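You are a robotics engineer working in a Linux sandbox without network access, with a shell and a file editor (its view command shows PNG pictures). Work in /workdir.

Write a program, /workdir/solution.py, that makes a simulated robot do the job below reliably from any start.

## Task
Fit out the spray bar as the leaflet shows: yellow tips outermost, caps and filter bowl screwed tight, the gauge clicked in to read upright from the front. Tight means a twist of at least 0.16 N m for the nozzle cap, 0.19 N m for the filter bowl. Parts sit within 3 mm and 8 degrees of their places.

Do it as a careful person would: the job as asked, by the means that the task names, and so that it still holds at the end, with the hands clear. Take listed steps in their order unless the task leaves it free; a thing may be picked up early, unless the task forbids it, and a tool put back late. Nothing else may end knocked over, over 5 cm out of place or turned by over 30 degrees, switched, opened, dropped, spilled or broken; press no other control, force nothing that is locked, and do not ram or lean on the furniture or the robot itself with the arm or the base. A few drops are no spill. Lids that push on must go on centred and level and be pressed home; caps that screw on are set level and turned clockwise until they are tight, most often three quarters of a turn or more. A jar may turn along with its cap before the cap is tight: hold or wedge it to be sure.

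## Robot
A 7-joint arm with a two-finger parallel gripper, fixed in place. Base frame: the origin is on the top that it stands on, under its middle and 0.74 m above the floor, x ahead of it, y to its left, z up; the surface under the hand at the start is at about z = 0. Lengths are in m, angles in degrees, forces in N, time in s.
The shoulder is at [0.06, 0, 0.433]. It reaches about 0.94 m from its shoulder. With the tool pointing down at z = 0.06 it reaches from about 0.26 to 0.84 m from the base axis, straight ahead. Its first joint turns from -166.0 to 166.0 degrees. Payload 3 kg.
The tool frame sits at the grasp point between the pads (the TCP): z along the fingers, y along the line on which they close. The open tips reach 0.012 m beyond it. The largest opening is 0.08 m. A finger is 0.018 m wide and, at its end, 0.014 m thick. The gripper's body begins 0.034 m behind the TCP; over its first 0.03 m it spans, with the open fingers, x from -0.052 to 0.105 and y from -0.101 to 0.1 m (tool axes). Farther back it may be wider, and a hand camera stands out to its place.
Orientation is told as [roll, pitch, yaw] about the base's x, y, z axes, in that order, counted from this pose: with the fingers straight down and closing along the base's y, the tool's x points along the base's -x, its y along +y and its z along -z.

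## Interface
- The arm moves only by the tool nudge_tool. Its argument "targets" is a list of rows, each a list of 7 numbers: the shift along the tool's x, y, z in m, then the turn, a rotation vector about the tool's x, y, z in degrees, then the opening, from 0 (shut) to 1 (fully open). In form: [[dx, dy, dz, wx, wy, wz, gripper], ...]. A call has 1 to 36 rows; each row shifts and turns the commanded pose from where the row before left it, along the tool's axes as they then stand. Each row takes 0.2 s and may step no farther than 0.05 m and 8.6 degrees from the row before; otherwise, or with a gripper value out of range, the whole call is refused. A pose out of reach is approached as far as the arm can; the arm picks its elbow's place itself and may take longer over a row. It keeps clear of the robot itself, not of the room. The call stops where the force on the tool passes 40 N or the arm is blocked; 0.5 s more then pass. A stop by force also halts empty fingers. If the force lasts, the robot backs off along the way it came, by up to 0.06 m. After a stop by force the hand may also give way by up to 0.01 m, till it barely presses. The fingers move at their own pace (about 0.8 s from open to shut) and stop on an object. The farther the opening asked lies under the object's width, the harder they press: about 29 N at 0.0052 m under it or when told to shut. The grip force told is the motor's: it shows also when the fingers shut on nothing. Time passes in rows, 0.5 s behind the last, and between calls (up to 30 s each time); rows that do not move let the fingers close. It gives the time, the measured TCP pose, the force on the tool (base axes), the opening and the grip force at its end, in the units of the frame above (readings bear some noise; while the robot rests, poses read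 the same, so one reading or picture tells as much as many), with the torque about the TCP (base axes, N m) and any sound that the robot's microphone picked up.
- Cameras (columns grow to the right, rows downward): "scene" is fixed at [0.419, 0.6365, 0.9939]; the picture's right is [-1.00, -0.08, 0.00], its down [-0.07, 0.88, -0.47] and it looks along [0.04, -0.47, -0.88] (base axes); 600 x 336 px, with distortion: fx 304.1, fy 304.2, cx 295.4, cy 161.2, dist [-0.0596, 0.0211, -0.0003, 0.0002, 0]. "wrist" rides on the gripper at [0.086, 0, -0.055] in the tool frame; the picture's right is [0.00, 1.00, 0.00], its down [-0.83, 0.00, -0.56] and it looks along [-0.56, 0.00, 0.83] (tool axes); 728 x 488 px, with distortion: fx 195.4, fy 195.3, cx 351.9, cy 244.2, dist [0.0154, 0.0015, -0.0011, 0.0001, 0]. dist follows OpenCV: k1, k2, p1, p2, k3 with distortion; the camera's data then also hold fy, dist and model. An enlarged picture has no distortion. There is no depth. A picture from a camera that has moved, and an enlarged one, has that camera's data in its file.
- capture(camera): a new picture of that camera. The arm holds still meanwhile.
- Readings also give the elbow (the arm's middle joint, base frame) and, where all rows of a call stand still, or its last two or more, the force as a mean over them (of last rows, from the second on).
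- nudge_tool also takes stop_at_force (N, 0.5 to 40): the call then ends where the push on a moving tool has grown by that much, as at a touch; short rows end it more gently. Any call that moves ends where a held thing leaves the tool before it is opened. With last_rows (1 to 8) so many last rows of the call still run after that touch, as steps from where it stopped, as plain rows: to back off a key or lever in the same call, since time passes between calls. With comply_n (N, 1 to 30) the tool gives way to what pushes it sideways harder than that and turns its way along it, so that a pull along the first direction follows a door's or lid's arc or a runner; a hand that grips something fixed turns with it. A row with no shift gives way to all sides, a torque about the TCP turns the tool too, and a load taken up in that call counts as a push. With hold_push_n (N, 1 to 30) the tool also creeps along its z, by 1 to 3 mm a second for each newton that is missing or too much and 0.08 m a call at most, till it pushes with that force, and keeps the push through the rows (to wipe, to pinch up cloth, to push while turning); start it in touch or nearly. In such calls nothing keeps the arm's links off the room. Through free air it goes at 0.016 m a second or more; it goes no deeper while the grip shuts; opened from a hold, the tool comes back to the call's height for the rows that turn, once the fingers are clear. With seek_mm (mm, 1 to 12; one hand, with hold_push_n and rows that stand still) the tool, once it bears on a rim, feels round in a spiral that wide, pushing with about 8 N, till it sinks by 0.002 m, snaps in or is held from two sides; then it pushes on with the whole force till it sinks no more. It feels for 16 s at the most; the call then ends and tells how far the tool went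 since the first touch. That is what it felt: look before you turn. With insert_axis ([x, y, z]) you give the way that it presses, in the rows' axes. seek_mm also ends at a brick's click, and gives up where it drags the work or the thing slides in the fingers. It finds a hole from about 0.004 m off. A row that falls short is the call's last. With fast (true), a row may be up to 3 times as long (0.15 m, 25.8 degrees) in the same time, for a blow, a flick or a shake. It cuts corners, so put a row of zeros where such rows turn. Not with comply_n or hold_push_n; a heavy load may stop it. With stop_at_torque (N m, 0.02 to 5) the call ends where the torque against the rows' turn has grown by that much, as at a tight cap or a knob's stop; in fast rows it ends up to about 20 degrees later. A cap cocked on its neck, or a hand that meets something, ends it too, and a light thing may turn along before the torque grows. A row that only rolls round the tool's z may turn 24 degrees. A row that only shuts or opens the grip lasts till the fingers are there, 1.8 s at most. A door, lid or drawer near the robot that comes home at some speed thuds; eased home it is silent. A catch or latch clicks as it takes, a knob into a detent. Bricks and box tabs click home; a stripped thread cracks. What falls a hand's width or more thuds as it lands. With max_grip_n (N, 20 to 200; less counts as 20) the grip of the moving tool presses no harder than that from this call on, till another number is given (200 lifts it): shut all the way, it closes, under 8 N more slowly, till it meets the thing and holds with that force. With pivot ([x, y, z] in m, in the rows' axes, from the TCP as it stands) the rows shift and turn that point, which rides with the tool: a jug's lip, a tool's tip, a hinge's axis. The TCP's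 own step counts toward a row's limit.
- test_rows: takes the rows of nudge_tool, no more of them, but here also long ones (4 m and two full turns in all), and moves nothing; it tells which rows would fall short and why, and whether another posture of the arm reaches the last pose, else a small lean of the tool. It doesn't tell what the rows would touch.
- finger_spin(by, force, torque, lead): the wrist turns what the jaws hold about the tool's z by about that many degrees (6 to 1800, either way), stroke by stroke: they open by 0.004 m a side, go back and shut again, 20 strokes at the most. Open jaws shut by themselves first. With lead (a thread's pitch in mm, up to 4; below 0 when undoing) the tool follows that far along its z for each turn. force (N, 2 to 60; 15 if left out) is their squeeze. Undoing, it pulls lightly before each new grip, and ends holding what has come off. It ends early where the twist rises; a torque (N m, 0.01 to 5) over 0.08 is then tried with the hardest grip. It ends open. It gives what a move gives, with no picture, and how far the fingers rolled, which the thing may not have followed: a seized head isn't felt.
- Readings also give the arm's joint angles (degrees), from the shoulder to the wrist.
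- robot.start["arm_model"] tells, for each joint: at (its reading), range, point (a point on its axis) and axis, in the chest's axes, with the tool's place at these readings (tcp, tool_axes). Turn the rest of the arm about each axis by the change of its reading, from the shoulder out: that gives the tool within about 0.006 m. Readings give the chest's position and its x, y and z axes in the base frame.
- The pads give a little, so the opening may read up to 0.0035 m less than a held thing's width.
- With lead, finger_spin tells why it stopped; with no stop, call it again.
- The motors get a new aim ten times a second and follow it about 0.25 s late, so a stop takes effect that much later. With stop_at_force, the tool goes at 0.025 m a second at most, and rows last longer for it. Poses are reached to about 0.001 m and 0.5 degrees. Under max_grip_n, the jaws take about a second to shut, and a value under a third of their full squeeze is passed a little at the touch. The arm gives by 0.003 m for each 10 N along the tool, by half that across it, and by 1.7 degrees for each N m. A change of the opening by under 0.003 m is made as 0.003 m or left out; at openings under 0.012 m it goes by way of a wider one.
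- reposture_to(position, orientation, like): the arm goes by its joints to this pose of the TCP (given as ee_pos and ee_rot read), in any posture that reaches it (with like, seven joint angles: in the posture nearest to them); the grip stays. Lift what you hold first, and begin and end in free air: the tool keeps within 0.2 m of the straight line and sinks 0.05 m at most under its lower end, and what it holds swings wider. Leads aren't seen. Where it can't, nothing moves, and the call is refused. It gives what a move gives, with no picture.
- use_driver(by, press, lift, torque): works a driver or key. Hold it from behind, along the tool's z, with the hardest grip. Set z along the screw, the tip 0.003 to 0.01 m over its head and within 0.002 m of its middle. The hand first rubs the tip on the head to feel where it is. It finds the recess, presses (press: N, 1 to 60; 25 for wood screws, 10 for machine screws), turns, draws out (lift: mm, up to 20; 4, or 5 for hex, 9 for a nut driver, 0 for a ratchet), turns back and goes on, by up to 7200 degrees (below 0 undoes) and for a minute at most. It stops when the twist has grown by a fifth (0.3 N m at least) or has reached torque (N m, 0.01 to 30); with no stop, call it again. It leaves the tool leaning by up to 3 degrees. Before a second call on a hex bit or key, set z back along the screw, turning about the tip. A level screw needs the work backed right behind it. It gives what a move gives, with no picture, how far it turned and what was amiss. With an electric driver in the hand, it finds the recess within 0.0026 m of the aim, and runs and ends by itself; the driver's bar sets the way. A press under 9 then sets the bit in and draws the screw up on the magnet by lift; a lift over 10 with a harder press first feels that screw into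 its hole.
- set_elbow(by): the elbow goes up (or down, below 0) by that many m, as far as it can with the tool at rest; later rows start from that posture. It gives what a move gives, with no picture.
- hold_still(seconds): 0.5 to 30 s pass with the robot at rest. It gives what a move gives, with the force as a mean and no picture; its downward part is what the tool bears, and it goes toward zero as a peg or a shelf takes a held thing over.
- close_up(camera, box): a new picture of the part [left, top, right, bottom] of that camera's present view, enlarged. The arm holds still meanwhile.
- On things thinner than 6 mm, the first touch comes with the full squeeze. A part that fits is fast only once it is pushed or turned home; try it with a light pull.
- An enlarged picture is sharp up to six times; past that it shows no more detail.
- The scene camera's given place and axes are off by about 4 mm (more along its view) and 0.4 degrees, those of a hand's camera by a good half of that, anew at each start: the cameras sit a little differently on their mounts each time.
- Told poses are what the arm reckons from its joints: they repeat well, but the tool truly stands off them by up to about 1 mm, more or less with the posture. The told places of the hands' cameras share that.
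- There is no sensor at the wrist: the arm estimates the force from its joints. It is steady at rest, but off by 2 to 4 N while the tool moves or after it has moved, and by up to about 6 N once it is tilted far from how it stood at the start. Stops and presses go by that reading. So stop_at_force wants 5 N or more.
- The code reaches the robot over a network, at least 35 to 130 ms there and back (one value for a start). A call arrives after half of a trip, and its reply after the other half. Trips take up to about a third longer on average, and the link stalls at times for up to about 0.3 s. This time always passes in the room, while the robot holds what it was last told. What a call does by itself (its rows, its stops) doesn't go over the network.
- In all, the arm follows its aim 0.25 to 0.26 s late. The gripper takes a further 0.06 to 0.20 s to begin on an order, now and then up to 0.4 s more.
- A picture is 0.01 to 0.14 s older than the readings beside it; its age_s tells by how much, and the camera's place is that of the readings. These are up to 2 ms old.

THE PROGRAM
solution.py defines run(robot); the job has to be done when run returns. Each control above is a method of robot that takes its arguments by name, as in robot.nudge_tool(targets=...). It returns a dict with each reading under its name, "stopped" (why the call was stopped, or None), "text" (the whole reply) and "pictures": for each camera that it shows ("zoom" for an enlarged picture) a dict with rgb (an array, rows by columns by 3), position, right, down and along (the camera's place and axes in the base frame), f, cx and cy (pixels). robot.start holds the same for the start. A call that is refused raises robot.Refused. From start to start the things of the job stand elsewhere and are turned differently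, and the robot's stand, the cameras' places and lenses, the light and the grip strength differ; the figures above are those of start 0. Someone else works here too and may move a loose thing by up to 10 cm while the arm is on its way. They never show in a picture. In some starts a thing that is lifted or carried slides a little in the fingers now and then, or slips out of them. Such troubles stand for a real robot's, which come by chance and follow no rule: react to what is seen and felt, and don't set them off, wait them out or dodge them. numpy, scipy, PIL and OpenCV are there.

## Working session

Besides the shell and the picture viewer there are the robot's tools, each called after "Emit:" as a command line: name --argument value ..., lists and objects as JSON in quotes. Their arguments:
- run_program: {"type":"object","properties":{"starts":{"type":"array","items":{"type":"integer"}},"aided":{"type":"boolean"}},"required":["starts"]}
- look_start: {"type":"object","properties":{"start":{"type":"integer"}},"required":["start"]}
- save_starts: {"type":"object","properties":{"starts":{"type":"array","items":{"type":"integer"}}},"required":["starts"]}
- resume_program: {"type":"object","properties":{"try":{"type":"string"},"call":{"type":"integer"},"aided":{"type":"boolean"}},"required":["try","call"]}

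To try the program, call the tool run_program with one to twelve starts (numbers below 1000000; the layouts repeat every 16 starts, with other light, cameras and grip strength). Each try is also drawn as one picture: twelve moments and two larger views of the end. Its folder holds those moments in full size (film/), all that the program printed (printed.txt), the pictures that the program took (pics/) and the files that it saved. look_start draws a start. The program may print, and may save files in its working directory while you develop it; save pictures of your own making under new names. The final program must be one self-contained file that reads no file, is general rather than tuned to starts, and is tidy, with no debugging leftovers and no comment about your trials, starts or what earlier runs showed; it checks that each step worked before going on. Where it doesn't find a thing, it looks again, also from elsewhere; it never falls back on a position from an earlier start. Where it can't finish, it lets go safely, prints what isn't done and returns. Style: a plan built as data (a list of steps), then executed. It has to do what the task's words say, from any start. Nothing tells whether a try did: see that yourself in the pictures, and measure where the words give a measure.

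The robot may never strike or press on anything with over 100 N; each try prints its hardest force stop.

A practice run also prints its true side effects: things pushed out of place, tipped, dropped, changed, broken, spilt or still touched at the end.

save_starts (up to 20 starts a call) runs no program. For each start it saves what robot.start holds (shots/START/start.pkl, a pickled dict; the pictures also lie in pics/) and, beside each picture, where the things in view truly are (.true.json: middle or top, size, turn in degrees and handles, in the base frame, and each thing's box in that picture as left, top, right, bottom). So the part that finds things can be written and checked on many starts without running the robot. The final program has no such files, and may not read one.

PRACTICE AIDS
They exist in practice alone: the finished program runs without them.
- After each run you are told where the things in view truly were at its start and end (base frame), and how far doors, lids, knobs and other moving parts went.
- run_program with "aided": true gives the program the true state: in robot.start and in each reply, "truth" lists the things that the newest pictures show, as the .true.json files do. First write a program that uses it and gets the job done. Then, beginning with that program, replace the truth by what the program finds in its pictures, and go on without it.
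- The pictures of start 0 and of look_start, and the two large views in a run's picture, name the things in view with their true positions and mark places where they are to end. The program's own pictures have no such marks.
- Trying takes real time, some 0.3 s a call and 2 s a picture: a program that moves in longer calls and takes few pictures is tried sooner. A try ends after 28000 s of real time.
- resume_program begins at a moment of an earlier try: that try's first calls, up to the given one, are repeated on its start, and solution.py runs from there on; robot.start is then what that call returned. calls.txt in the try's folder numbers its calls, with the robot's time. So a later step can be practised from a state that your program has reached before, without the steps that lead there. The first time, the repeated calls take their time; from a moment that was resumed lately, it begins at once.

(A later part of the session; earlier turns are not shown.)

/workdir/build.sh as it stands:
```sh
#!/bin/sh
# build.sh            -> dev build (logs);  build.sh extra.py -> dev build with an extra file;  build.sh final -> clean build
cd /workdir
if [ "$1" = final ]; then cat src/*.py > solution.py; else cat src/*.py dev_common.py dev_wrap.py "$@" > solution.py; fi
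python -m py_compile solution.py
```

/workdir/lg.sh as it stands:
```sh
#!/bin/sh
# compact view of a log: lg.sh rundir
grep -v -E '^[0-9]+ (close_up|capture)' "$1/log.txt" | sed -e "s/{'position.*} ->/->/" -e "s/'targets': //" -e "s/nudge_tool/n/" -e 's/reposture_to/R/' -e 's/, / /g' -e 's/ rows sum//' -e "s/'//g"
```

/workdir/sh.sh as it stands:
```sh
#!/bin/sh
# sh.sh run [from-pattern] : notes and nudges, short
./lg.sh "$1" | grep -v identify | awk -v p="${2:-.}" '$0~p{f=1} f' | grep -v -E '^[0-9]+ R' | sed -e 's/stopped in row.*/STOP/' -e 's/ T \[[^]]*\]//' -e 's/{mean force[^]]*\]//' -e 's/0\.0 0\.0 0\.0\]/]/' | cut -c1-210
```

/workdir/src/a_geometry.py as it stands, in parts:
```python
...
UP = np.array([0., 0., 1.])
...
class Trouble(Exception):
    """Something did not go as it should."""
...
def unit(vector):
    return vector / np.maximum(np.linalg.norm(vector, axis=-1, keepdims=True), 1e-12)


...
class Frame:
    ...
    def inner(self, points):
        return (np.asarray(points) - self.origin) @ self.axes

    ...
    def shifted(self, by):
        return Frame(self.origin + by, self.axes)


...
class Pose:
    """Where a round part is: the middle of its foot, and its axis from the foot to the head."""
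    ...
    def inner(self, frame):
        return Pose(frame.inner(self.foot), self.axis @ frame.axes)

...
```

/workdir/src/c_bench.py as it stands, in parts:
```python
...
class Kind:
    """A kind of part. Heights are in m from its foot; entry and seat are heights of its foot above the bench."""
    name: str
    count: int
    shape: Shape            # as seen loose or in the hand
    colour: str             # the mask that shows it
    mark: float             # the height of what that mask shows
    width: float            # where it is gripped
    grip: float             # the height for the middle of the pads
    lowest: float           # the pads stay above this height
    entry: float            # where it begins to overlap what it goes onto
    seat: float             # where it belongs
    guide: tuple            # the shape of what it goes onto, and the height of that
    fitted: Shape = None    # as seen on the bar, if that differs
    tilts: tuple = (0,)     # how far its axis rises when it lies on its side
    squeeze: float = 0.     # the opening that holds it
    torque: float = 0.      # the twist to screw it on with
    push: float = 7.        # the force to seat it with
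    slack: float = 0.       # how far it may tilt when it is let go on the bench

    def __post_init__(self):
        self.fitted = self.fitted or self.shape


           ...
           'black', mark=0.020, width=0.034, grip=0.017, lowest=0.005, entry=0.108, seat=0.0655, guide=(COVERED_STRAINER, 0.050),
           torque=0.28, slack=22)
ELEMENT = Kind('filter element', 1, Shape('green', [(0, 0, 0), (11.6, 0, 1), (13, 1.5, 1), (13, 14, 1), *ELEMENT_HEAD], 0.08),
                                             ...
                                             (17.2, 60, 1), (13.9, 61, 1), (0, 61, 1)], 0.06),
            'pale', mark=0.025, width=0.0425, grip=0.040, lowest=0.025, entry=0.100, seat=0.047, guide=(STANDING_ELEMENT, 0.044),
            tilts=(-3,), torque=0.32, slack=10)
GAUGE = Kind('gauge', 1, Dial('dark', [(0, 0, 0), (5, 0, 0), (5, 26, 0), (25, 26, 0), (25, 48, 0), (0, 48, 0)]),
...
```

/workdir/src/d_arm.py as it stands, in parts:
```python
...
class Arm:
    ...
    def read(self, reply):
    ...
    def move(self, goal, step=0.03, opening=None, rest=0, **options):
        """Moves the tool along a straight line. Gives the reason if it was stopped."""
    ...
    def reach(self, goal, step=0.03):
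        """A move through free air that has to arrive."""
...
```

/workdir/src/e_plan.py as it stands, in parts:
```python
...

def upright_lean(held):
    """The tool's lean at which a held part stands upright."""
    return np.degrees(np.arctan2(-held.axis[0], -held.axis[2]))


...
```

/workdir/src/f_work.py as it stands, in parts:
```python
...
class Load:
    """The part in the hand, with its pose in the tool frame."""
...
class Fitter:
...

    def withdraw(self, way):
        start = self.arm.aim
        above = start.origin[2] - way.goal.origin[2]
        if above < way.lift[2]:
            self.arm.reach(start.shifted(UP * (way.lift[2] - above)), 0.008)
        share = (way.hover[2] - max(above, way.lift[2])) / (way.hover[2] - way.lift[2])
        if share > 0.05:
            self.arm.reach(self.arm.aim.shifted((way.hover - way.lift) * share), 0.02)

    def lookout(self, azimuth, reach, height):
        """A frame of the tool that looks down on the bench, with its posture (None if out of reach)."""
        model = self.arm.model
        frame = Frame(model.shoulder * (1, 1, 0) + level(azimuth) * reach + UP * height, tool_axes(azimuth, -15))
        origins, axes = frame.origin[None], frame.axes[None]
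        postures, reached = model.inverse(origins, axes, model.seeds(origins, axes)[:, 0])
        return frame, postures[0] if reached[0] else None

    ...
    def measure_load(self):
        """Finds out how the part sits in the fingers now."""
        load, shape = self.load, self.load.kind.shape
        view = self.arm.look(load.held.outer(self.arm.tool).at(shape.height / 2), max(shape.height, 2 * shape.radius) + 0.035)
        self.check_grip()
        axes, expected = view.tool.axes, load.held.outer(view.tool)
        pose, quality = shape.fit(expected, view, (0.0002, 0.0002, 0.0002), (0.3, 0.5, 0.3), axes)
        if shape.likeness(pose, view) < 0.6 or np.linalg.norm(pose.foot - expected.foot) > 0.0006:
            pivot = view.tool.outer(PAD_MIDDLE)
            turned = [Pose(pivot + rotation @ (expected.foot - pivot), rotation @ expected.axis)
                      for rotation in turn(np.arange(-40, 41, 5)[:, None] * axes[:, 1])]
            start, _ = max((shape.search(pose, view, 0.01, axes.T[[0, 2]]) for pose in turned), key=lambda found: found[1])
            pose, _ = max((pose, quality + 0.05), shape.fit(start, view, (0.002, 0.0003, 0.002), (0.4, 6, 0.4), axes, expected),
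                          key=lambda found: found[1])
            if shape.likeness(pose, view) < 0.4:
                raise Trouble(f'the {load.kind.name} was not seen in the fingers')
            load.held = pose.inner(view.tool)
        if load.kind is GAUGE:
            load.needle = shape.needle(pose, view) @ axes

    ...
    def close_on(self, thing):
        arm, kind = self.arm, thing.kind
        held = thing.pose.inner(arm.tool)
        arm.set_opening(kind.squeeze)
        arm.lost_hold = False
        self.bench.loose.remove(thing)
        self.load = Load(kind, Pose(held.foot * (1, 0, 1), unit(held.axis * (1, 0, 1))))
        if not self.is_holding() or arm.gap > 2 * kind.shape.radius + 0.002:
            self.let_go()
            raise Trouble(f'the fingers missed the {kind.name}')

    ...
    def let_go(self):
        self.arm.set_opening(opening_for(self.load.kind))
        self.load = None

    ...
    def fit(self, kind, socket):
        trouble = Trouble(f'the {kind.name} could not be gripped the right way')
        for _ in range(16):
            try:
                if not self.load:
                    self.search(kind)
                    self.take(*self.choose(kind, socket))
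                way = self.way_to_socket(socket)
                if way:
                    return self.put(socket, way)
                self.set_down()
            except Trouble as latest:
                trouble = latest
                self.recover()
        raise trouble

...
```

Emit:
run_program --starts '[0,2,4]' --aided true

```text
start 0: the program ran to its end; ended at 487 s after 379 calls; force stops 0; side effects: none; picture: runs/021_start0/film.png
truly, at the start (base frame, m): nozzle strainer middle [0.378, 0.166, 0.022], turned 48.0 degrees; nozzle seal middle [0.687, 0.286, 0.017], turned -135.0 degrees; nozzle strainer middle [0.605, 0.024, 0.022], turned 160.0 degrees; nozzle seal middle [0.655, 0.254, 0.017], turned -135.0 degrees; blue spray tip middle [0.196, -0.266, 0.011], turned 174.0 degrees; nozzle strainer middle [0.388, 0.233, 0.022], turned 172.0 degrees; nozzle seal middle [0.623, 0.222, 0.017], turned -135.0 degrees; blue spray tip middle [0.175, -0.215, 0.011], turned -165.0 degrees; nozzle strainer middle [0.829, 0.14, 0.022], turned 47.0 degrees; nozzle seal middle [0.591, 0.19, 0.017], turned -135.0 degrees; yellow spray tip middle [0.056, -0.241, 0.011], turned -132.0 degrees; filter element middle [0.548, 0.387, 0.028], turned -129.0 degrees; nozzle cap middle [0.24, -0.226, 0.014], turned -151.0 degrees; nozzle cap middle [0.14, -0.313, 0.014], turned -141.0 degrees; nozzle cap middle [0.372, -0.352, 0.014], turned -138.0 degrees; nozzle cap middle [0.294, -0.308, 0.014], turned 63.0 degrees
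truly, at the end (base frame, m): nozzle strainer middle [0.378, 0.166, 0.022], turned 48.0 degrees; nozzle seal middle [0.687, 0.286, 0.017], turned -135.0 degrees; nozzle strainer middle [0.605, 0.024, 0.022], turned 160.0 degrees; nozzle seal middle [0.655, 0.254, 0.017], turned -135.0 degrees; nozzle strainer middle [0.388, 0.233, 0.022], turned 172.0 degrees; nozzle seal middle [0.623, 0.222, 0.017], turned -135.0 degrees; nozzle strainer middle [0.829, 0.14, 0.022], turned 47.0 degrees; nozzle seal middle [0.591, 0.19, 0.017], turned -135.0 degrees; filter element middle [0.521, 0.097, 0.072], turned -159.0 degrees; nozzle cap middle [0.24, -0.226, 0.014], turned -151.0 degrees; nozzle cap middle [0.372, -0.352, 0.014], turned -138.0 degrees; nozzle cap middle [0.294, -0.308, 0.014], turned 63.0 degrees; filter bowl middle [0.5, 0.279, 0.031], turned 26.0 degrees; pressure gauge middle [0.223, -0.046, 0.031], turned -135.0 degrees
Stopped because the filter bowl does not go into place. Not done: filter bowl on neck, gauge on coupler

start 2: the program ran to its end; ended at 381 s after 348 calls; force stops 8, the hardest at 59 N; side effects: sb bowl is still touched; picture: runs/021_start2/film.png
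truly, at the start (base frame, m): nozzle strainer middle [0.431, 0.41, 0.022], turned 102.0 degrees; yellow spray tip middle [0.155, 0.063, 0.011], turned -98.0 degrees; nozzle strainer middle [0.391, 0.467, 0.022], turned -6.0 degrees; blue spray tip middle [0.144, -0.17, 0.011], turned -87.0 degrees; nozzle strainer middle [0.202, 0.737, 0.022], turned 171.0 degrees; blue spray tip middle [0.387, 0.111, 0.011], turned -71.0 degrees; nozzle strainer middle [0.222, 0.278, 0.022], turned 155.0 degrees; yellow spray tip middle [0.26, -0.07, 0.011], turned -80.0 degrees; filter element middle [0.396, 0.303, 0.028], turned -81.0 degrees; nozzle cap middle [0.461, -0.003, 0.014], turned -86.0 degrees; nozzle cap middle [0.209, -0.103, 0.014], turned -92.0 degrees; nozzle cap middle [0.337, 0.02, 0.014], turned -60.0 degrees; nozzle cap middle [0.345, -0.087, 0.014], turned -72.0 degrees; filter bowl middle [0.193, 0.517, 0.023], turned -121.0 degrees; pressure gauge middle [0.19, 0.125, 0.031], turned -90.0 degrees
truly, at the end (base frame, m): nozzle strainer middle [0.431, 0.41, 0.022], turned 102.0 degrees; yellow spray tip middle [0.155, 0.063, 0.011], turned -98.0 degrees; nozzle strainer middle [0.391, 0.467, 0.022], turned -6.0 degrees; blue spray tip middle [0.144, -0.17, 0.011], turned -87.0 degrees; nozzle strainer middle [0.202, 0.737, 0.022], turned 171.0 degrees; nozzle seal middle [0.284, 0.597, 0.017], turned -90.0 degrees; blue spray tip middle [0.387, 0.111, 0.011], turned -71.0 degrees; nozzle strainer middle [0.222, 0.278, 0.022], turned 155.0 degrees; nozzle seal middle [0.284, 0.552, 0.017], turned -90.0 degrees; yellow spray tip middle [0.26, -0.07, 0.011], turned -80.0 degrees; filter element middle [0.3, 0.438, 0.072], turned -50.0 degrees; nozzle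 cap middle [0.461, -0.003, 0.014], turned -86.0 degrees; nozzle cap middle [0.209, -0.103, 0.014], turned -92.0 degrees; nozzle cap middle [0.337, 0.02, 0.014], turned -60.0 degrees; nozzle cap middle [0.345, -0.087, 0.014], turned -72.0 degrees; filter bowl middle [0.3, 0.437, 0.09], turned 134.0 degrees
Stopped because the arm did not arrive (the force on the tool passed its limit at 47 N (the readings are from after the stop); the commanded pose is now the measured one). Not done: filter bowl on neck, gauge on coupler

start 4: the program ran to its end; ended at 432 s after 368 calls; force stops 2, the hardest at 52 N; side effects: sb bowl is still touched; picture: runs/021_start4/film.png
truly, at the start (base frame, m): nozzle strainer middle [0.384, 0.24, 0.022], turned -65.0 degrees; yellow spray tip middle [0.399, -0.219, 0.011], turned -125.0 degrees; nozzle strainer middle [0.381, 0.414, 0.022], turned 19.0 degrees; nozzle seal middle [0.284, 0.442, 0.017], turned -90.0 degrees; blue spray tip middle [0.332, -0.25, 0.011], turned -81.0 degrees; nozzle strainer middle [0.332, 0.234, 0.026], turned -70.0 degrees; nozzle seal middle [0.284, 0.397, 0.017], turned -90.0 degrees; nozzle strainer middle [0.187, 0.052, 0.022], turned 114.0 degrees; nozzle seal middle [0.284, 0.353, 0.017], turned -90.0 degrees; yellow spray tip middle [0.259, -0.298, 0.011], turned -93.0 degrees; filter element middle [0.111, 0.379, 0.028], turned -6.0 degrees; nozzle cap middle [0.328, -0.168, 0.014], turned -96.0 degrees; nozzle cap middle [0.401, -0.135, 0.014], turned -94.0 degrees; nozzle cap middle [0.345, -0.301, 0.014], turned -4.0 degrees; filter bowl middle [0.204, 0.14, 0.023], turned 0.0 degrees; leaflet middle [0.52, 0.122, 0.133], turned -90.0 degrees
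truly, at the end (base frame, m): nozzle strainer middle [0.384, 0.24, 0.022], turned -65.0 degrees; nozzle seal middle [0.284, 0.487, 0.017], turned -90.0 degrees; nozzle strainer middle [0.381, 0.414, 0.022], turned 19.0 degrees; nozzle seal middle [0.284, 0.442, 0.017], turned -90.0 degrees; nozzle strainer middle [0.332, 0.234, 0.026], turned -70.0 degrees; nozzle seal middle [0.284, 0.397, 0.017], turned -90.0 degrees; nozzle strainer middle [0.187, 0.052, 0.022], turned 114.0 degrees; nozzle seal middle [0.284, 0.353, 0.017], turned -90.0 degrees; filter element middle [0.3, 0.237, 0.072], turned -46.0 degrees; filter bowl middle [0.3, 0.237, 0.09], turned 11.0 degrees; pressure gauge middle [0.19, -0.075, 0.031], turned -90.0 degrees; leaflet middle [0.52, 0.122, 0.133], turned -90.0 degrees
Stopped because the arm did not arrive (the force on the tool passed its limit at 46 N (the readings are from after the stop); the commanded pose is now the measured one). Not done: filter bowl on neck, gauge on coupler
```

```bash
cd /workdir; ./sh.sh runs/021_start2 '> put .neck' | awk '/put \(neck/{c++} c>=2' | head -48 | cut -c1-190
```

```text
  # > put (neck Way(at [300.8 439.2 91.9] h60 l-1 hov[15.0 26.0 69.0] c0.03 q[61.0 25.0 0.0 130.0 0.0 26.0 1.0]))
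  # measure_load like 0.76 d[-1.1 -0.3 0.1] P[0.3 -0.1 44.9]ax[0.018 0.002 -1.0] lean -1.0 tilt 0.1 TRUE none
  # locate SgreenP[300.2 438.3 44.0]->(P[300.6 438.5 42.4] 1) TRUE element d[-0.6 -0.5 1.6] tilt 0 yaw -50.0
247 n {5 [29.3 -0.3 14.1 -] g 0.0} -> 237.9 [0.3012 0.4396 0.147] [0.1 0.8 60.3] F [-0.7 0.1 -0.3] gap 0.0414 36.5    
248 n {21 [-1.1 -0.1 60.1 ] g 0.0 stop_at_force: 7.0} -> 241.7 [0.3005 0.4383 0.106] [0.2 0.8 60.2] F [-1.3 -5.3 -0.3] gap 0.0413 35.7 STOP
249 n {7 [-0.3 -0.1 18.8 0.1 0.2 0.2] g 0.0 stop_at_force: 7.0} -> 242.8 [0.3004 0.4382 0.106] [0.2 0.8 60.3] F [-0.7 -2.7 0.5] gap 0.0413 36.4 STOP
  # seat (F[301.2 439.4 90.3] h60.0) -> False 
250 n {6 [0.6 0.1 -42.9 ] g 0.0} -> 245.3 [0.3018 0.4405 0.1487] [0.1 0.9 60.3] F [-0.8 0.2 -1.6] gap 0.0413 35.7    
251 n {1 [2.7 0.1 -0.2 -0.1 -0.1 -0.0] g 0.0} -> 246.0 [0.3005 0.4376 0.149] [0.1 0.9 60.3] F [0.4 -0.6 -0.8] gap 0.0413 36.2    
252 n {2 [-29.8 -0.1 -12.4 ] g 0.0} -> 247.0 [0.3151 0.4631 0.1612] [0.1 0.9 60.3] F [0.1 -1.5 -0.4] gap 0.0413 36.0    
  # !! TROUBLE in put the filter bowl does not go into place
  # > recover ()
253 hold_still {seconds: 2.0} -> 249.6 [0.3152 0.4631 0.1614] [0.1 0.9 60.3] F [0.1 -1.5 -0.2] gap 0.0413 35.6   } 
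  # way_to_socket (neck) -> Way(at [300.8 439.2 91.9] h60 l-1 hov[15.0 26.0 69.0] c0.03 q[61.0 25.0 0.0 130.0 0.0 26.0 1.0]) 
  # > put (neck Way(at [300.8 439.2 91.9] h60 l-1 hov[15.0 26.0 69.0] c0.03 q[61.0 25.0 0.0 130.0 0.0 26.0 1.0]))
  # measure_load like 0.79 d[-0.7 -0.1 0.2] P[0.7 -0.3 45.4]ax[0.033 0.006 -0.999] lean -1.9 tilt 1.0 TRUE none
  # locate SgreenP[300.2 438.3 44.0]->(P[300.6 438.4 42.3] 1) TRUE element d[-0.6 -0.4 1.7] tilt 0 yaw -50.0
259 n {4 [28.2 -0.3 13.9 -0.2 0.8 -0.0] g 0.0} -> 254.5 [0.302 0.44 0.1476] [0.5 1.7 59.8] F [0.1 -0.1 0.1] gap 0.0413 36.1    
260 n {21 [-2.0 -0.4 60.1 ] g 0.0 stop_at_force: 7.0} -> 258.3 [0.3014 0.4404 0.1069] [0.5 1.8 59.8] F [-0.8 -0.6 0.3] gap 0.0413 35.8 STOP
261 n {7 [-0.6 -0.1 19.3 0.1 0.1 -0.2] g 0.0 stop_at_force: 7.0} -> 259.4 [0.3014 0.4403 0.1069] [0.5 1.8 59.8] F [-1.1 -1.1 0.2] gap 0.0413 35.9 STOP
  # seat (F[301.7 440.4 90.6] h60.0) -> False 
262 n {6 [1.3 0.4 -42.0 ] g 0.0} -> 261.2 [0.3016 0.4416 0.1491] [0.5 1.8 59.8] F [-1.1 -0.5 -1.6] gap 0.0413 35.8    
263 n {1 [1.2 -0.5 0.2 ] g 0.0} -> 261.9 [0.3014 0.4403 0.1487] [0.5 1.8 59.8] F [-1.6 -0.2 -0.1] gap 0.0413 36.3    
264 n {2 [-29.6 0.2 -12.9 ] g 0.0} -> 262.9 [0.3161 0.4651 0.161] [0.5 1.8 59.8] F [-0.9 -1.4 -0.8] gap 0.0413 36.0    
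  # !! TROUBLE in put the filter bowl does not go into place
  # > recover ()
265 hold_still {seconds: 2.0} -> 265.5 [0.3159 0.4651 0.161] [0.5 1.8 59.8] F [-0.9 -1.3 -0.7] gap 0.0413 35.4   } 
  # way_to_socket (neck) -> Way(at [301.2 440.2 92.3] h60 l-2 hov[15.0 26.0 69.0] c0.04 q[61.0 26.0 1.0 129.0 0.0 27.0 1.0]) 
  # > put (neck Way(at [301.2 440.2 92.3] h60 l-2 hov[15.0 26.0 69.0] c0.04 q[61.0 26.0 1.0 129.0 0.0 27.0 1.0]))
  # measure_load like 0.79 d[-0.7 0.0 0.0] P[2.5 -0.8 45.5]ax[-0.007 0.017 -1.0] lean 0.4 tilt 2.3 TRUE none
  # locate SgreenP[300.2 438.3 44.0]->(P[300.7 438.3 43.4] 1) TRUE element d[-0.7 -0.3 0.6] tilt 0 yaw -50.0
271 n {5 [29.6 -0.5 12.8 -0.6 -2.3 -0.0] g 0.0} -> 270.6 [0.3013 0.4403 0.1486] [0.6 -0.3 59.8] F [0.8 -1.2 -0.3] gap 0.0413 35.9    
272 n {21 [0.4 -1.0 60.1 ] g 0.0 stop_at_force: 7.0} -> 274.5 [0.3018 0.4401 0.1071] [1.1 -0.4 59.8] F [-0.2 -1.1 -0.6] gap 0.0413 35.9 STOP
273 n {7 [0.1 -0.3 18.2 0.1 -0.0 -0.2] g 0.0 stop_at_force: 7.0} -> 275.5 [0.3018 0.4401 0.1071] [1.1 -0.4 59.8] F [0.4 -1.0 -0.1] gap 0.0413 36.4 STOP
  # seat (F[301.7 440.1 92.0] h60.0) -> False 
274 n {6 [-0.3 0.8 -42.2 ] g 0.0} -> 277.3 [0.3009 0.4407 0.1491] [1.1 -0.5 59.8] F [-0.3 0.3 -1.7] gap 0.0413 36.1    
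275 n {2 [-30.1 0.3 -11.8 ] g 0.0} -> 278.2 [0.3161 0.4664 0.161] [1.1 -0.3 59.8] F [-0.1 0.3 -0.9] gap 0.0413 35.9    
  # !! TROUBLE in put the filter bowl does not go into place
  # > recover ()
276 hold_still {seconds: 2.0} -> 280.8 [0.316 0.4665 0.1612] [1.1 -0.4 59.8] F [-0.1 0.3 -0.9] gap 0.0413 35.8   } 
  # way_to_socket (neck) -> Way(at [301.2 440.2 92.6] h60 l0 hov[15.0 26.0 69.0] c0.04 q[60.0 25.0 1.0 131.0 1.0 24.0 0.0]) 
  # > put (neck Way(at [301.2 440.2 92.6] h60 l0 hov[15.0 26.0 69.0] c0.04 q[60.0 25.0 1.0 131.0 1.0 24.0 0.0]))
  # measure_load like 0.72 d[-0.7 -0.0 -0.2] P[3.2 -0.8 45.9]ax[-0.02 0.016 -1.0] lean 1.1 tilt 0.8 TRUE none
  # locate SgreenP[300.2 438.3 44.0]->(P[300.5 438.4 42.5] 1) TRUE element d[-0.5 -0.4 1.5] tilt 0 yaw -50.0
282 n {5 [29.7 -0.5 12.8 0.1 -0.7 -0.0] g 0.0} -> 285.9 [0.3018 0.4408 0.1484] [0.9 -1.0 59.8] F [-1.2 -0.5 -0.2] gap 0.0413 36.1    
283 n {21 [1.2 -1.0 60.1 ] g 0.0 stop_at_force: 7.0} -> 289.7 [0.3005 0.4387 0.1066] [0.9 -0.9 59.8] F [-0.1 -4.6 2.4] gap 0.0413 35.7 STOP
284 n {7 [0.3 -0.3 18.3 -0.0 -0.2 -0.2] g 0.0 stop_at_force: 7.0} -> 290.8 [0.3005 0.4387 0.1066] [0.8 -0.9 59.8] F [-0.7 -4.8 2.8] gap 0.0413 36.0 STOP
  # seat (F[301.6 440.4 91.4] h60.0) -> False 
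```

```bash
cd /workdir && ./sh.sh runs/021_start2 '^3[0-9][0-9]' | tail -42 | cut -c1-170; grep -E '^34[0-9] repos' runs/021_start2/log.txt | cut -c1-300 | head -3; cp solution.py v/keep.py; cat > solution.py <<'E'
import numpy as np
def run(robot):
    for k in range(5):
        r = robot.finger_spin(by=1440, force=15, torque=0.32, lead=3)
        print(r['time'], r['ee_pos'], r['ee_rot'], r['ft_force'], r['stopped'], r['fingers rolled'], r.get('heard'))
    robot.nudge_tool(targets=[[0,0,0,0,0,0,.75]])
    r = robot.nudge_tool(targets=[[0,0,-.02,0,0,0,.75]]*3)
    r = robot.capture(camera='wrist')
    print([t for t in (r['truth'] if isinstance(r['truth'], list) else r['truth']['things']) if 'bowl' in t['name'] or 'elem' in t['name']])
E
```

```text
327 hold_still {seconds: 2.0} -> 346.7 [0.3165 0.4659 0.1623] [1.2 -1.4 59.8] F [0.7 -1.0 1.0] gap 0.0411 35.0   } 
  # way_to_socket (neck) -> Way(at [301.4 440.6 93.4] h60 l1 hov[15.0 26.0 69.0] c0.04 q[59.0 25.0 2.0 131.0 1.0 22.0 0.0]) 
  # > put (neck Way(at [301.4 440.6 93.4] h60 l1 hov[15.0 26.0 69.0] c0.04 q[59.0 25.0 2.0 131.0 1.0 22.0 0.0]))
  # measure_load like 0.76 d[-0.9 0.0 0.2] P[4.4 -1.0 47.3]ax[-0.011 0.021 -1.0] lean 0.6 tilt 0.8 TRUE none
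  # locate SgreenP[300.2 438.3 44.0]->(P[300.7 438.6 42.2] 1) TRUE element d[-0.7 -0.6 1.8] tilt 0 yaw -50.0
333 n {4 [28.4 -0.6 12.3 -0.2 0.8 0.0] g 0.0} -> 351.6 [0.3028 0.4424 0.1494] [1.1 -0.6 59.9] F [0.3 0.0 -1.7] gap 0.0411 35.4    
334 n {21 [0.6 -1.2 60.1 ] g 0.0 stop_at_force: 7.0} -> 355.3 [0.3016 0.4402 0.1079] [1.3 -0.5 59.8] F [-2.4 -1.1 1.0] gap 0.0413 36.2 STOP
335 n {7 [0.2 -0.4 18.4 0.1 -0.1 -0.2] g 0.0 stop_at_force: 7.0} -> 356.4 [0.3015 0.4402 0.1079] [1.3 -0.5 59.8] F [-1.0 -0.1 0.9] gap 0.0413 35.7 STOP
  # seat (F[302.7 442.0 92.6] h60.0) -> False 
336 n {6 [-0.4 1.0 -42.5 ] g 0.0} -> 357.6 [0.3014 0.44 0.1083] [0.5 0.2 59.8] F [-0.4 0.2 -1.6] gap 0.0411 35.9 STOP
  # !! TROUBLE in put the arm was stopped (STOP
  # > recover ()
337 hold_still {seconds: 2.0} -> 360.2 [0.3014 0.44 0.1083] [0.5 0.1 59.8] F [-1.0 -0.4 -1.2] gap 0.0411 35.1    stops so far: 2 the hardest at 59 N} 
  # way_to_socket (neck) -> Way(at [302.2 441.7 94.4] h60 l1 hov[15.0 26.0 69.0] c0.05 q[59.0 25.0 2.0 130.0 1.0 24.0 -0.0]) 
  # > put (neck Way(at [302.2 441.7 94.4] h60 l1 hov[15.0 26.0 69.0] c0.05 q[59.0 25.0 2.0 130.0 1.0 24.0 -0.0]))
  # !! TROUBLE in put the arm did not arrive (the force on the tool passed its limit at 43 N (the readings are from after the stop); the commanded pose is now the measure
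  # > recover ()
339 hold_still {seconds: 2.0} -> 364.1 [0.3014 0.44 0.1083] [0.5 0.1 59.8] F [-0.5 0.0 -1.6] gap 0.0411 35.2    stops so far: 3 the hardest at 59 N} 
  # way_to_socket (neck) -> Way(at [302.2 441.7 94.4] h60 l1 hov[15.0 26.0 69.0] c0.05 q[59.0 25.0 2.0 130.0 1.0 24.0 -0.0]) 
  # > put (neck Way(at [302.2 441.7 94.4] h60 l1 hov[15.0 26.0 69.0] c0.05 q[59.0 25.0 2.0 130.0 1.0 24.0 -0.0]))
  # !! TROUBLE in put the arm did not arrive (the force on the tool passed its limit at 42 N (the readings are from after the stop); the commanded pose is now the measure
  # > recover ()
341 hold_still {seconds: 2.0} -> 367.9 [0.3014 0.44 0.1083] [0.5 0.1 59.7] F [0.0 0.1 -1.9] gap 0.0411 35.0    stops so far: 4 the hardest at 59 N} 
  # way_to_socket (neck) -> Way(at [302.2 441.7 94.4] h60 l1 hov[15.0 26.0 69.0] c0.05 q[59.0 25.0 2.0 130.0 1.0 24.0 -0.0]) 
  # > put (neck Way(at [302.2 441.7 94.4] h60 l1 hov[15.0 26.0 69.0] c0.05 q[59.0 25.0 2.0 130.0 1.0 24.0 -0.0]))
  # !! TROUBLE in put the arm did not arrive (the force on the tool passed its limit at 40 N (the readings are from after the stop); the commanded pose is now the measure
  # > recover ()
343 hold_still {seconds: 2.0} -> 371.8 [0.3014 0.44 0.1083] [0.4 0.1 59.7] F [-0.3 0.2 -2.1] gap 0.0411 35.5    stops so far: 5 the hardest at 59 N} 
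  # way_to_socket (neck) -> Way(at [302.2 441.7 94.4] h60 l1 hov[15.0 26.0 69.0] c0.05 q[59.0 25.0 2.0 130.0 1.0 24.0 -0.0]) 
  # > put (neck Way(at [302.2 441.7 94.4] h60 l1 hov[15.0 26.0 69.0] c0.05 q[59.0 25.0 2.0 130.0 1.0 24.0 -0.0]))
  # !! TROUBLE in put the arm did not arrive (the force on the tool passed its limit at 42 N (the readings are from after the stop); the commanded pose is now the measure
  # > recover ()
345 hold_still {seconds: 2.0} -> 375.6 [0.3014 0.44 0.1083] [0.4 0.1 59.7] F [0.2 -0.6 -2.2] gap 0.0411 35.5    stops so far: 6 the hardest at 59 N} 
  # way_to_socket (neck) -> Way(at [302.2 441.7 94.4] h60 l1 hov[15.0 26.0 69.0] c0.05 q[59.0 25.0 2.0 130.0 1.0 24.0 -0.0]) 
  # > put (neck Way(at [302.2 441.7 94.4] h60 l1 hov[15.0 26.0 69.0] c0.05 q[59.0 25.0 2.0 130.0 1.0 24.0 -0.0]))
  # !! TROUBLE in put the arm did not arrive (the force on the tool passed its limit at 47 N (the readings are from after the stop); the commanded pose is now the measure
  # > recover ()
347 hold_still {seconds: 2.0} -> 379.5 [0.3014 0.4399 0.1083] [0.4 0.1 59.7] F [0.1 0.3 -1.6] gap 0.0411 35.4    stops so far: 7 the hardest at 59 N} 
  # > retire ()
  # > set_down ()
  # > lower (Way(at [140.4 443.9 47.9] h80 l1 hov[0.0 0.0 72.0] c0.00 q[80.0 24.0 0.0 144.0 -0.0 11.0 -0.0]) [0.14 0.44 0.0])
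  # !! TROUBLE in lower the arm did not arrive (the force on the tool passed its limit at 40 N (the readings are from after the stop); the commanded pose is now the measu
340 reposture_to {'position': [0.301, 0.44, 0.168], 'orientation': [0.48, 0.109, 59.726], 'like': [59.647, 21.097, 1.406, 136.384, -0.072, 22.619, 1.29]} -> 365.4 [0.3014, 0.44, 0.1083] [0.5, 0.1, 59.8] F [-0.1, 0.3, -2.6] T [-0.03, -0.16, 0.05] gap 0.0411 35.5 the force on the tool passed its limit
342 reposture_to {'position': [0.301, 0.44, 0.168], 'orientation': [0.453, 0.109, 59.723], 'like': [59.632, 21.097, 1.424, 136.384, -0.159, 22.619, 1.376]} -> 369.2 [0.3014, 0.44, 0.1083] [0.4, 0.1, 59.7] F [0.1, 0.3, -2.7] T [0.03, -0.09, 0.04] gap 0.0411 35.7 the force on the tool passed its limit
344 reposture_to {'position': [0.301, 0.44, 0.168], 'orientation': [0.477, 0.108, 59.705], 'like': [59.499, 21.097, 1.565, 136.384, -0.228, 22.619, 1.455]} -> 373.1 [0.3014, 0.44, 0.1083] [0.4, 0.1, 59.7] F [0.0, -0.3, -2.7] T [0.13, -0.21, 0.02] gap 0.0411 35.3 the force on the tool passed its limi
```

Emit:
resume_program --try "runs/021_start2" --call 248 --aided true

```text
start 2: the program ran to its end; ended at 387 s after 8 calls; force stops 0; side effects: none; picture: runs/022_start2/film.png
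truly, at the start (base frame, m): nozzle strainer middle [0.431, 0.41, 0.022], turned 102.0 degrees; yellow spray tip middle [0.155, 0.063, 0.011], turned -98.0 degrees; nozzle strainer middle [0.391, 0.467, 0.022], turned -6.0 degrees; blue spray tip middle [0.144, -0.17, 0.011], turned -87.0 degrees; nozzle strainer middle [0.202, 0.737, 0.022], turned 171.0 degrees; blue spray tip middle [0.387, 0.111, 0.011], turned -71.0 degrees; nozzle strainer middle [0.222, 0.278, 0.022], turned 155.0 degrees; yellow spray tip middle [0.26, -0.07, 0.011], turned -80.0 degrees; filter element middle [0.396, 0.303, 0.028], turned -81.0 degrees; nozzle cap middle [0.461, -0.003, 0.014], turned -86.0 degrees; nozzle cap middle [0.209, -0.103, 0.014], turned -92.0 degrees; nozzle cap middle [0.337, 0.02, 0.014], turned -60.0 degrees; nozzle cap middle [0.345, -0.087, 0.014], turned -72.0 degrees; filter bowl middle [0.193, 0.517, 0.023], turned -121.0 degrees; pressure gauge middle [0.19, 0.125, 0.031], turned -90.0 degrees
truly, at the end (base frame, m): nozzle strainer middle [0.431, 0.41, 0.022], turned 102.0 degrees; nozzle seal middle [0.284, 0.687, 0.017], turned -90.0 degrees; yellow spray tip middle [0.155, 0.063, 0.011], turned -98.0 degrees; nozzle strainer middle [0.391, 0.467, 0.022], turned -6.0 degrees; nozzle seal middle [0.284, 0.642, 0.017], turned -90.0 degrees; blue spray tip middle [0.144, -0.17, 0.011], turned -87.0 degrees; nozzle strainer middle [0.202, 0.737, 0.022], turned 171.0 degrees; nozzle seal middle [0.284, 0.597, 0.017], turned -90.0 degrees; blue spray tip middle [0.387, 0.111, 0.011], turned -71.0 degrees; nozzle strainer middle [0.222, 0.278, 0.022], turned 155.0 degrees; nozzle seal middle [0.284, 0.552, 0.017], turned -90.0 degrees; yellow spray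 tip middle [0.26, -0.07, 0.011], turned -80.0 degrees; filter element middle [0.3, 0.438, 0.072], turned -50.0 degrees; nozzle cap middle [0.461, -0.003, 0.014], turned -86.0 degrees; nozzle cap middle [0.209, -0.103, 0.014], turned -92.0 degrees; nozzle cap middle [0.337, 0.02, 0.014], turned -60.0 degrees
308.3 [0.2998, 0.4374, 0.0994] [-0.2, 0.0, -81.1] [0.4, -0.1, 0.2] None 1040.0 None
344.9 [0.2997, 0.4371, 0.0981] [0.2, 0.6, 116.9] [-0.8, -0.4, 0.8] the twist at the wrist rose to the torque asked for 209.0 None
358.3 [0.2996, 0.4375, 0.0978] [0.1, 0.4, 112.2] [0.9, -0.3, -1.0] the twist at the wrist rose to the torque asked for 2.0 None
371.6 [0.2996, 0.4376, 0.0977] [0.0, 0.3, 108.5] [-0.3, -1.0, 0.0] the twist at the wrist rose to the torque asked for 1.0 None
384.9 [0.2993, 0.4381, 0.0977] [0.0, 0.3, 103.5] [1.1, 0.2, 0.4] the twist at the wrist rose to the torque asked for 1.0 None
[{'name': 'filter element', 'centre': [0.3, 0.438, 0.072], 'size': [0.026, 0.026, 0.056], 'yaw': -50.0, 'tilt': 0, 'foot_top_z': [0.044, 0.1]}]
```

```bash
cd /workdir && cat > ed.py <<'E'
A,B,C,D,E,F=[f'/workdir/src/{x}.py' for x in 'a_geometry b_vision c_bench d_arm e_plan f_work'.split()]
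W='/workdir/dev_wrap.py'
def sub(path, old, new):
    s=open(path).read(); assert s.count(old)==1, (path, old, s.count(old))
    open(path,'w').write(s.replace(old,new))
def between(path, a, b, new):
    """replaces from a up to (not including) b"""
    s=open(path).read(); assert s.count(a)==1, (a, s.count(a)); i=s.index(a); j=s.index(b,i+1) if b else len(s)
    open(path,'w').write(s[:i]+new+s[j:])
E
python - <<'E'
from ed import *
sub(C,"entry=0.100, seat=0.047,","entry=0.100, seat=0.0515,")
sub(C,"tilts=(-3,), torque=0.32, slack=10)","tilts=(-3,), torque=0.32, slack=10, play=0.0016)")
sub(C,"torque=0.28, slack=22)","torque=0.28, slack=22, play=0.001)")
sub(C,"""    slack: float = 0.       # how far it may tilt when it is let go on the bench
""","""    slack: float = 0.       # how far it may tilt when it is let go on the bench
    play: float = 0.0006    # how far it may seem to shift in the fingers without having slid
""")
sub(F,"> 0.0006:","> load.kind.play:")
sub(F,"""            load.held = pose.inner(view.tool)
""","""            load.held = between_pads(pose.inner(view.tool))
""")
sub(F,"Load(kind, Pose(held.foot * (1, 0, 1), unit(held.axis * (1, 0, 1))))","Load(kind, between_pads(held))")
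sub(E,"def upright_lean(held):",'''def between_pads(held):
    """The pose, in the tool frame, into which the closing fingers bring a part."""
    return Pose(held.foot * (1, 0, 1), unit(held.axis * (1, 0, 1)))


def upright_lean(held):''')
between(F,"    def withdraw(self, way):","    def lookout(",'''    def withdraw(self, way):
        """Goes back up a way. A part that holds fast is let go."""
        arm = self.arm
        rise = way.goal.origin[2] + way.lift[2] - arm.aim.origin[2]
        if rise > 0:
            lifted = arm.aim.shifted(UP * rise)
            if self.load and arm.move(lifted, 0.005, stop_at_force=18):
                self.let_go()
            arm.reach(lifted, 0.008)
        share = (way.goal.origin[2] + way.hover[2] - arm.aim.origin[2]) / (way.hover[2] - way.lift[2])
        if share > 0.05:
            arm.reach(arm.aim.shifted((way.hover - way.lift) * share), 0.02)

''')
sub(F,"""        load, shape = self.load, self.load.kind.shape
        view =""","""        if not self.load:
            raise Trouble('the part did not come with the hand')
        load, shape = self.load, self.load.kind.shape
        view =""")
E
cat > tr.sh <<'E'
#!/bin/sh
# tr.sh runs/X... : troubles per run
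for r in "$@"; do echo "== $r $(tail -1 $r/printed.txt | cut -c1-110)"; awk '/^[0-9]+ /{n=$1} /> fit /{step=$0; sub(/.*fit /,"",step)} /!! TROUBLE/{t=$0; sub(/.*TROUBLE in /,"",t); print "  " n, step, substr(t,1,90)} /> set_down/{print "  " n, step, "set_down"} /> press_home/{print "  " n, "press_home"} /left the tool/{print "  " n, "DROP in", $2} /REFUSED/{print "  " n, substr($0,1,150)}' $r/log.txt | awk '{k=$0; sub(/^ *[0-9]+/,"",k); if(k==p){c++} else {if(c>0)print "     x" c+1; c=0; print}; p=k} END{if(c>0)print "     x" c+1}'; done
E
chmod +x tr.sh; ./build.sh
```

```text
(no output)
```

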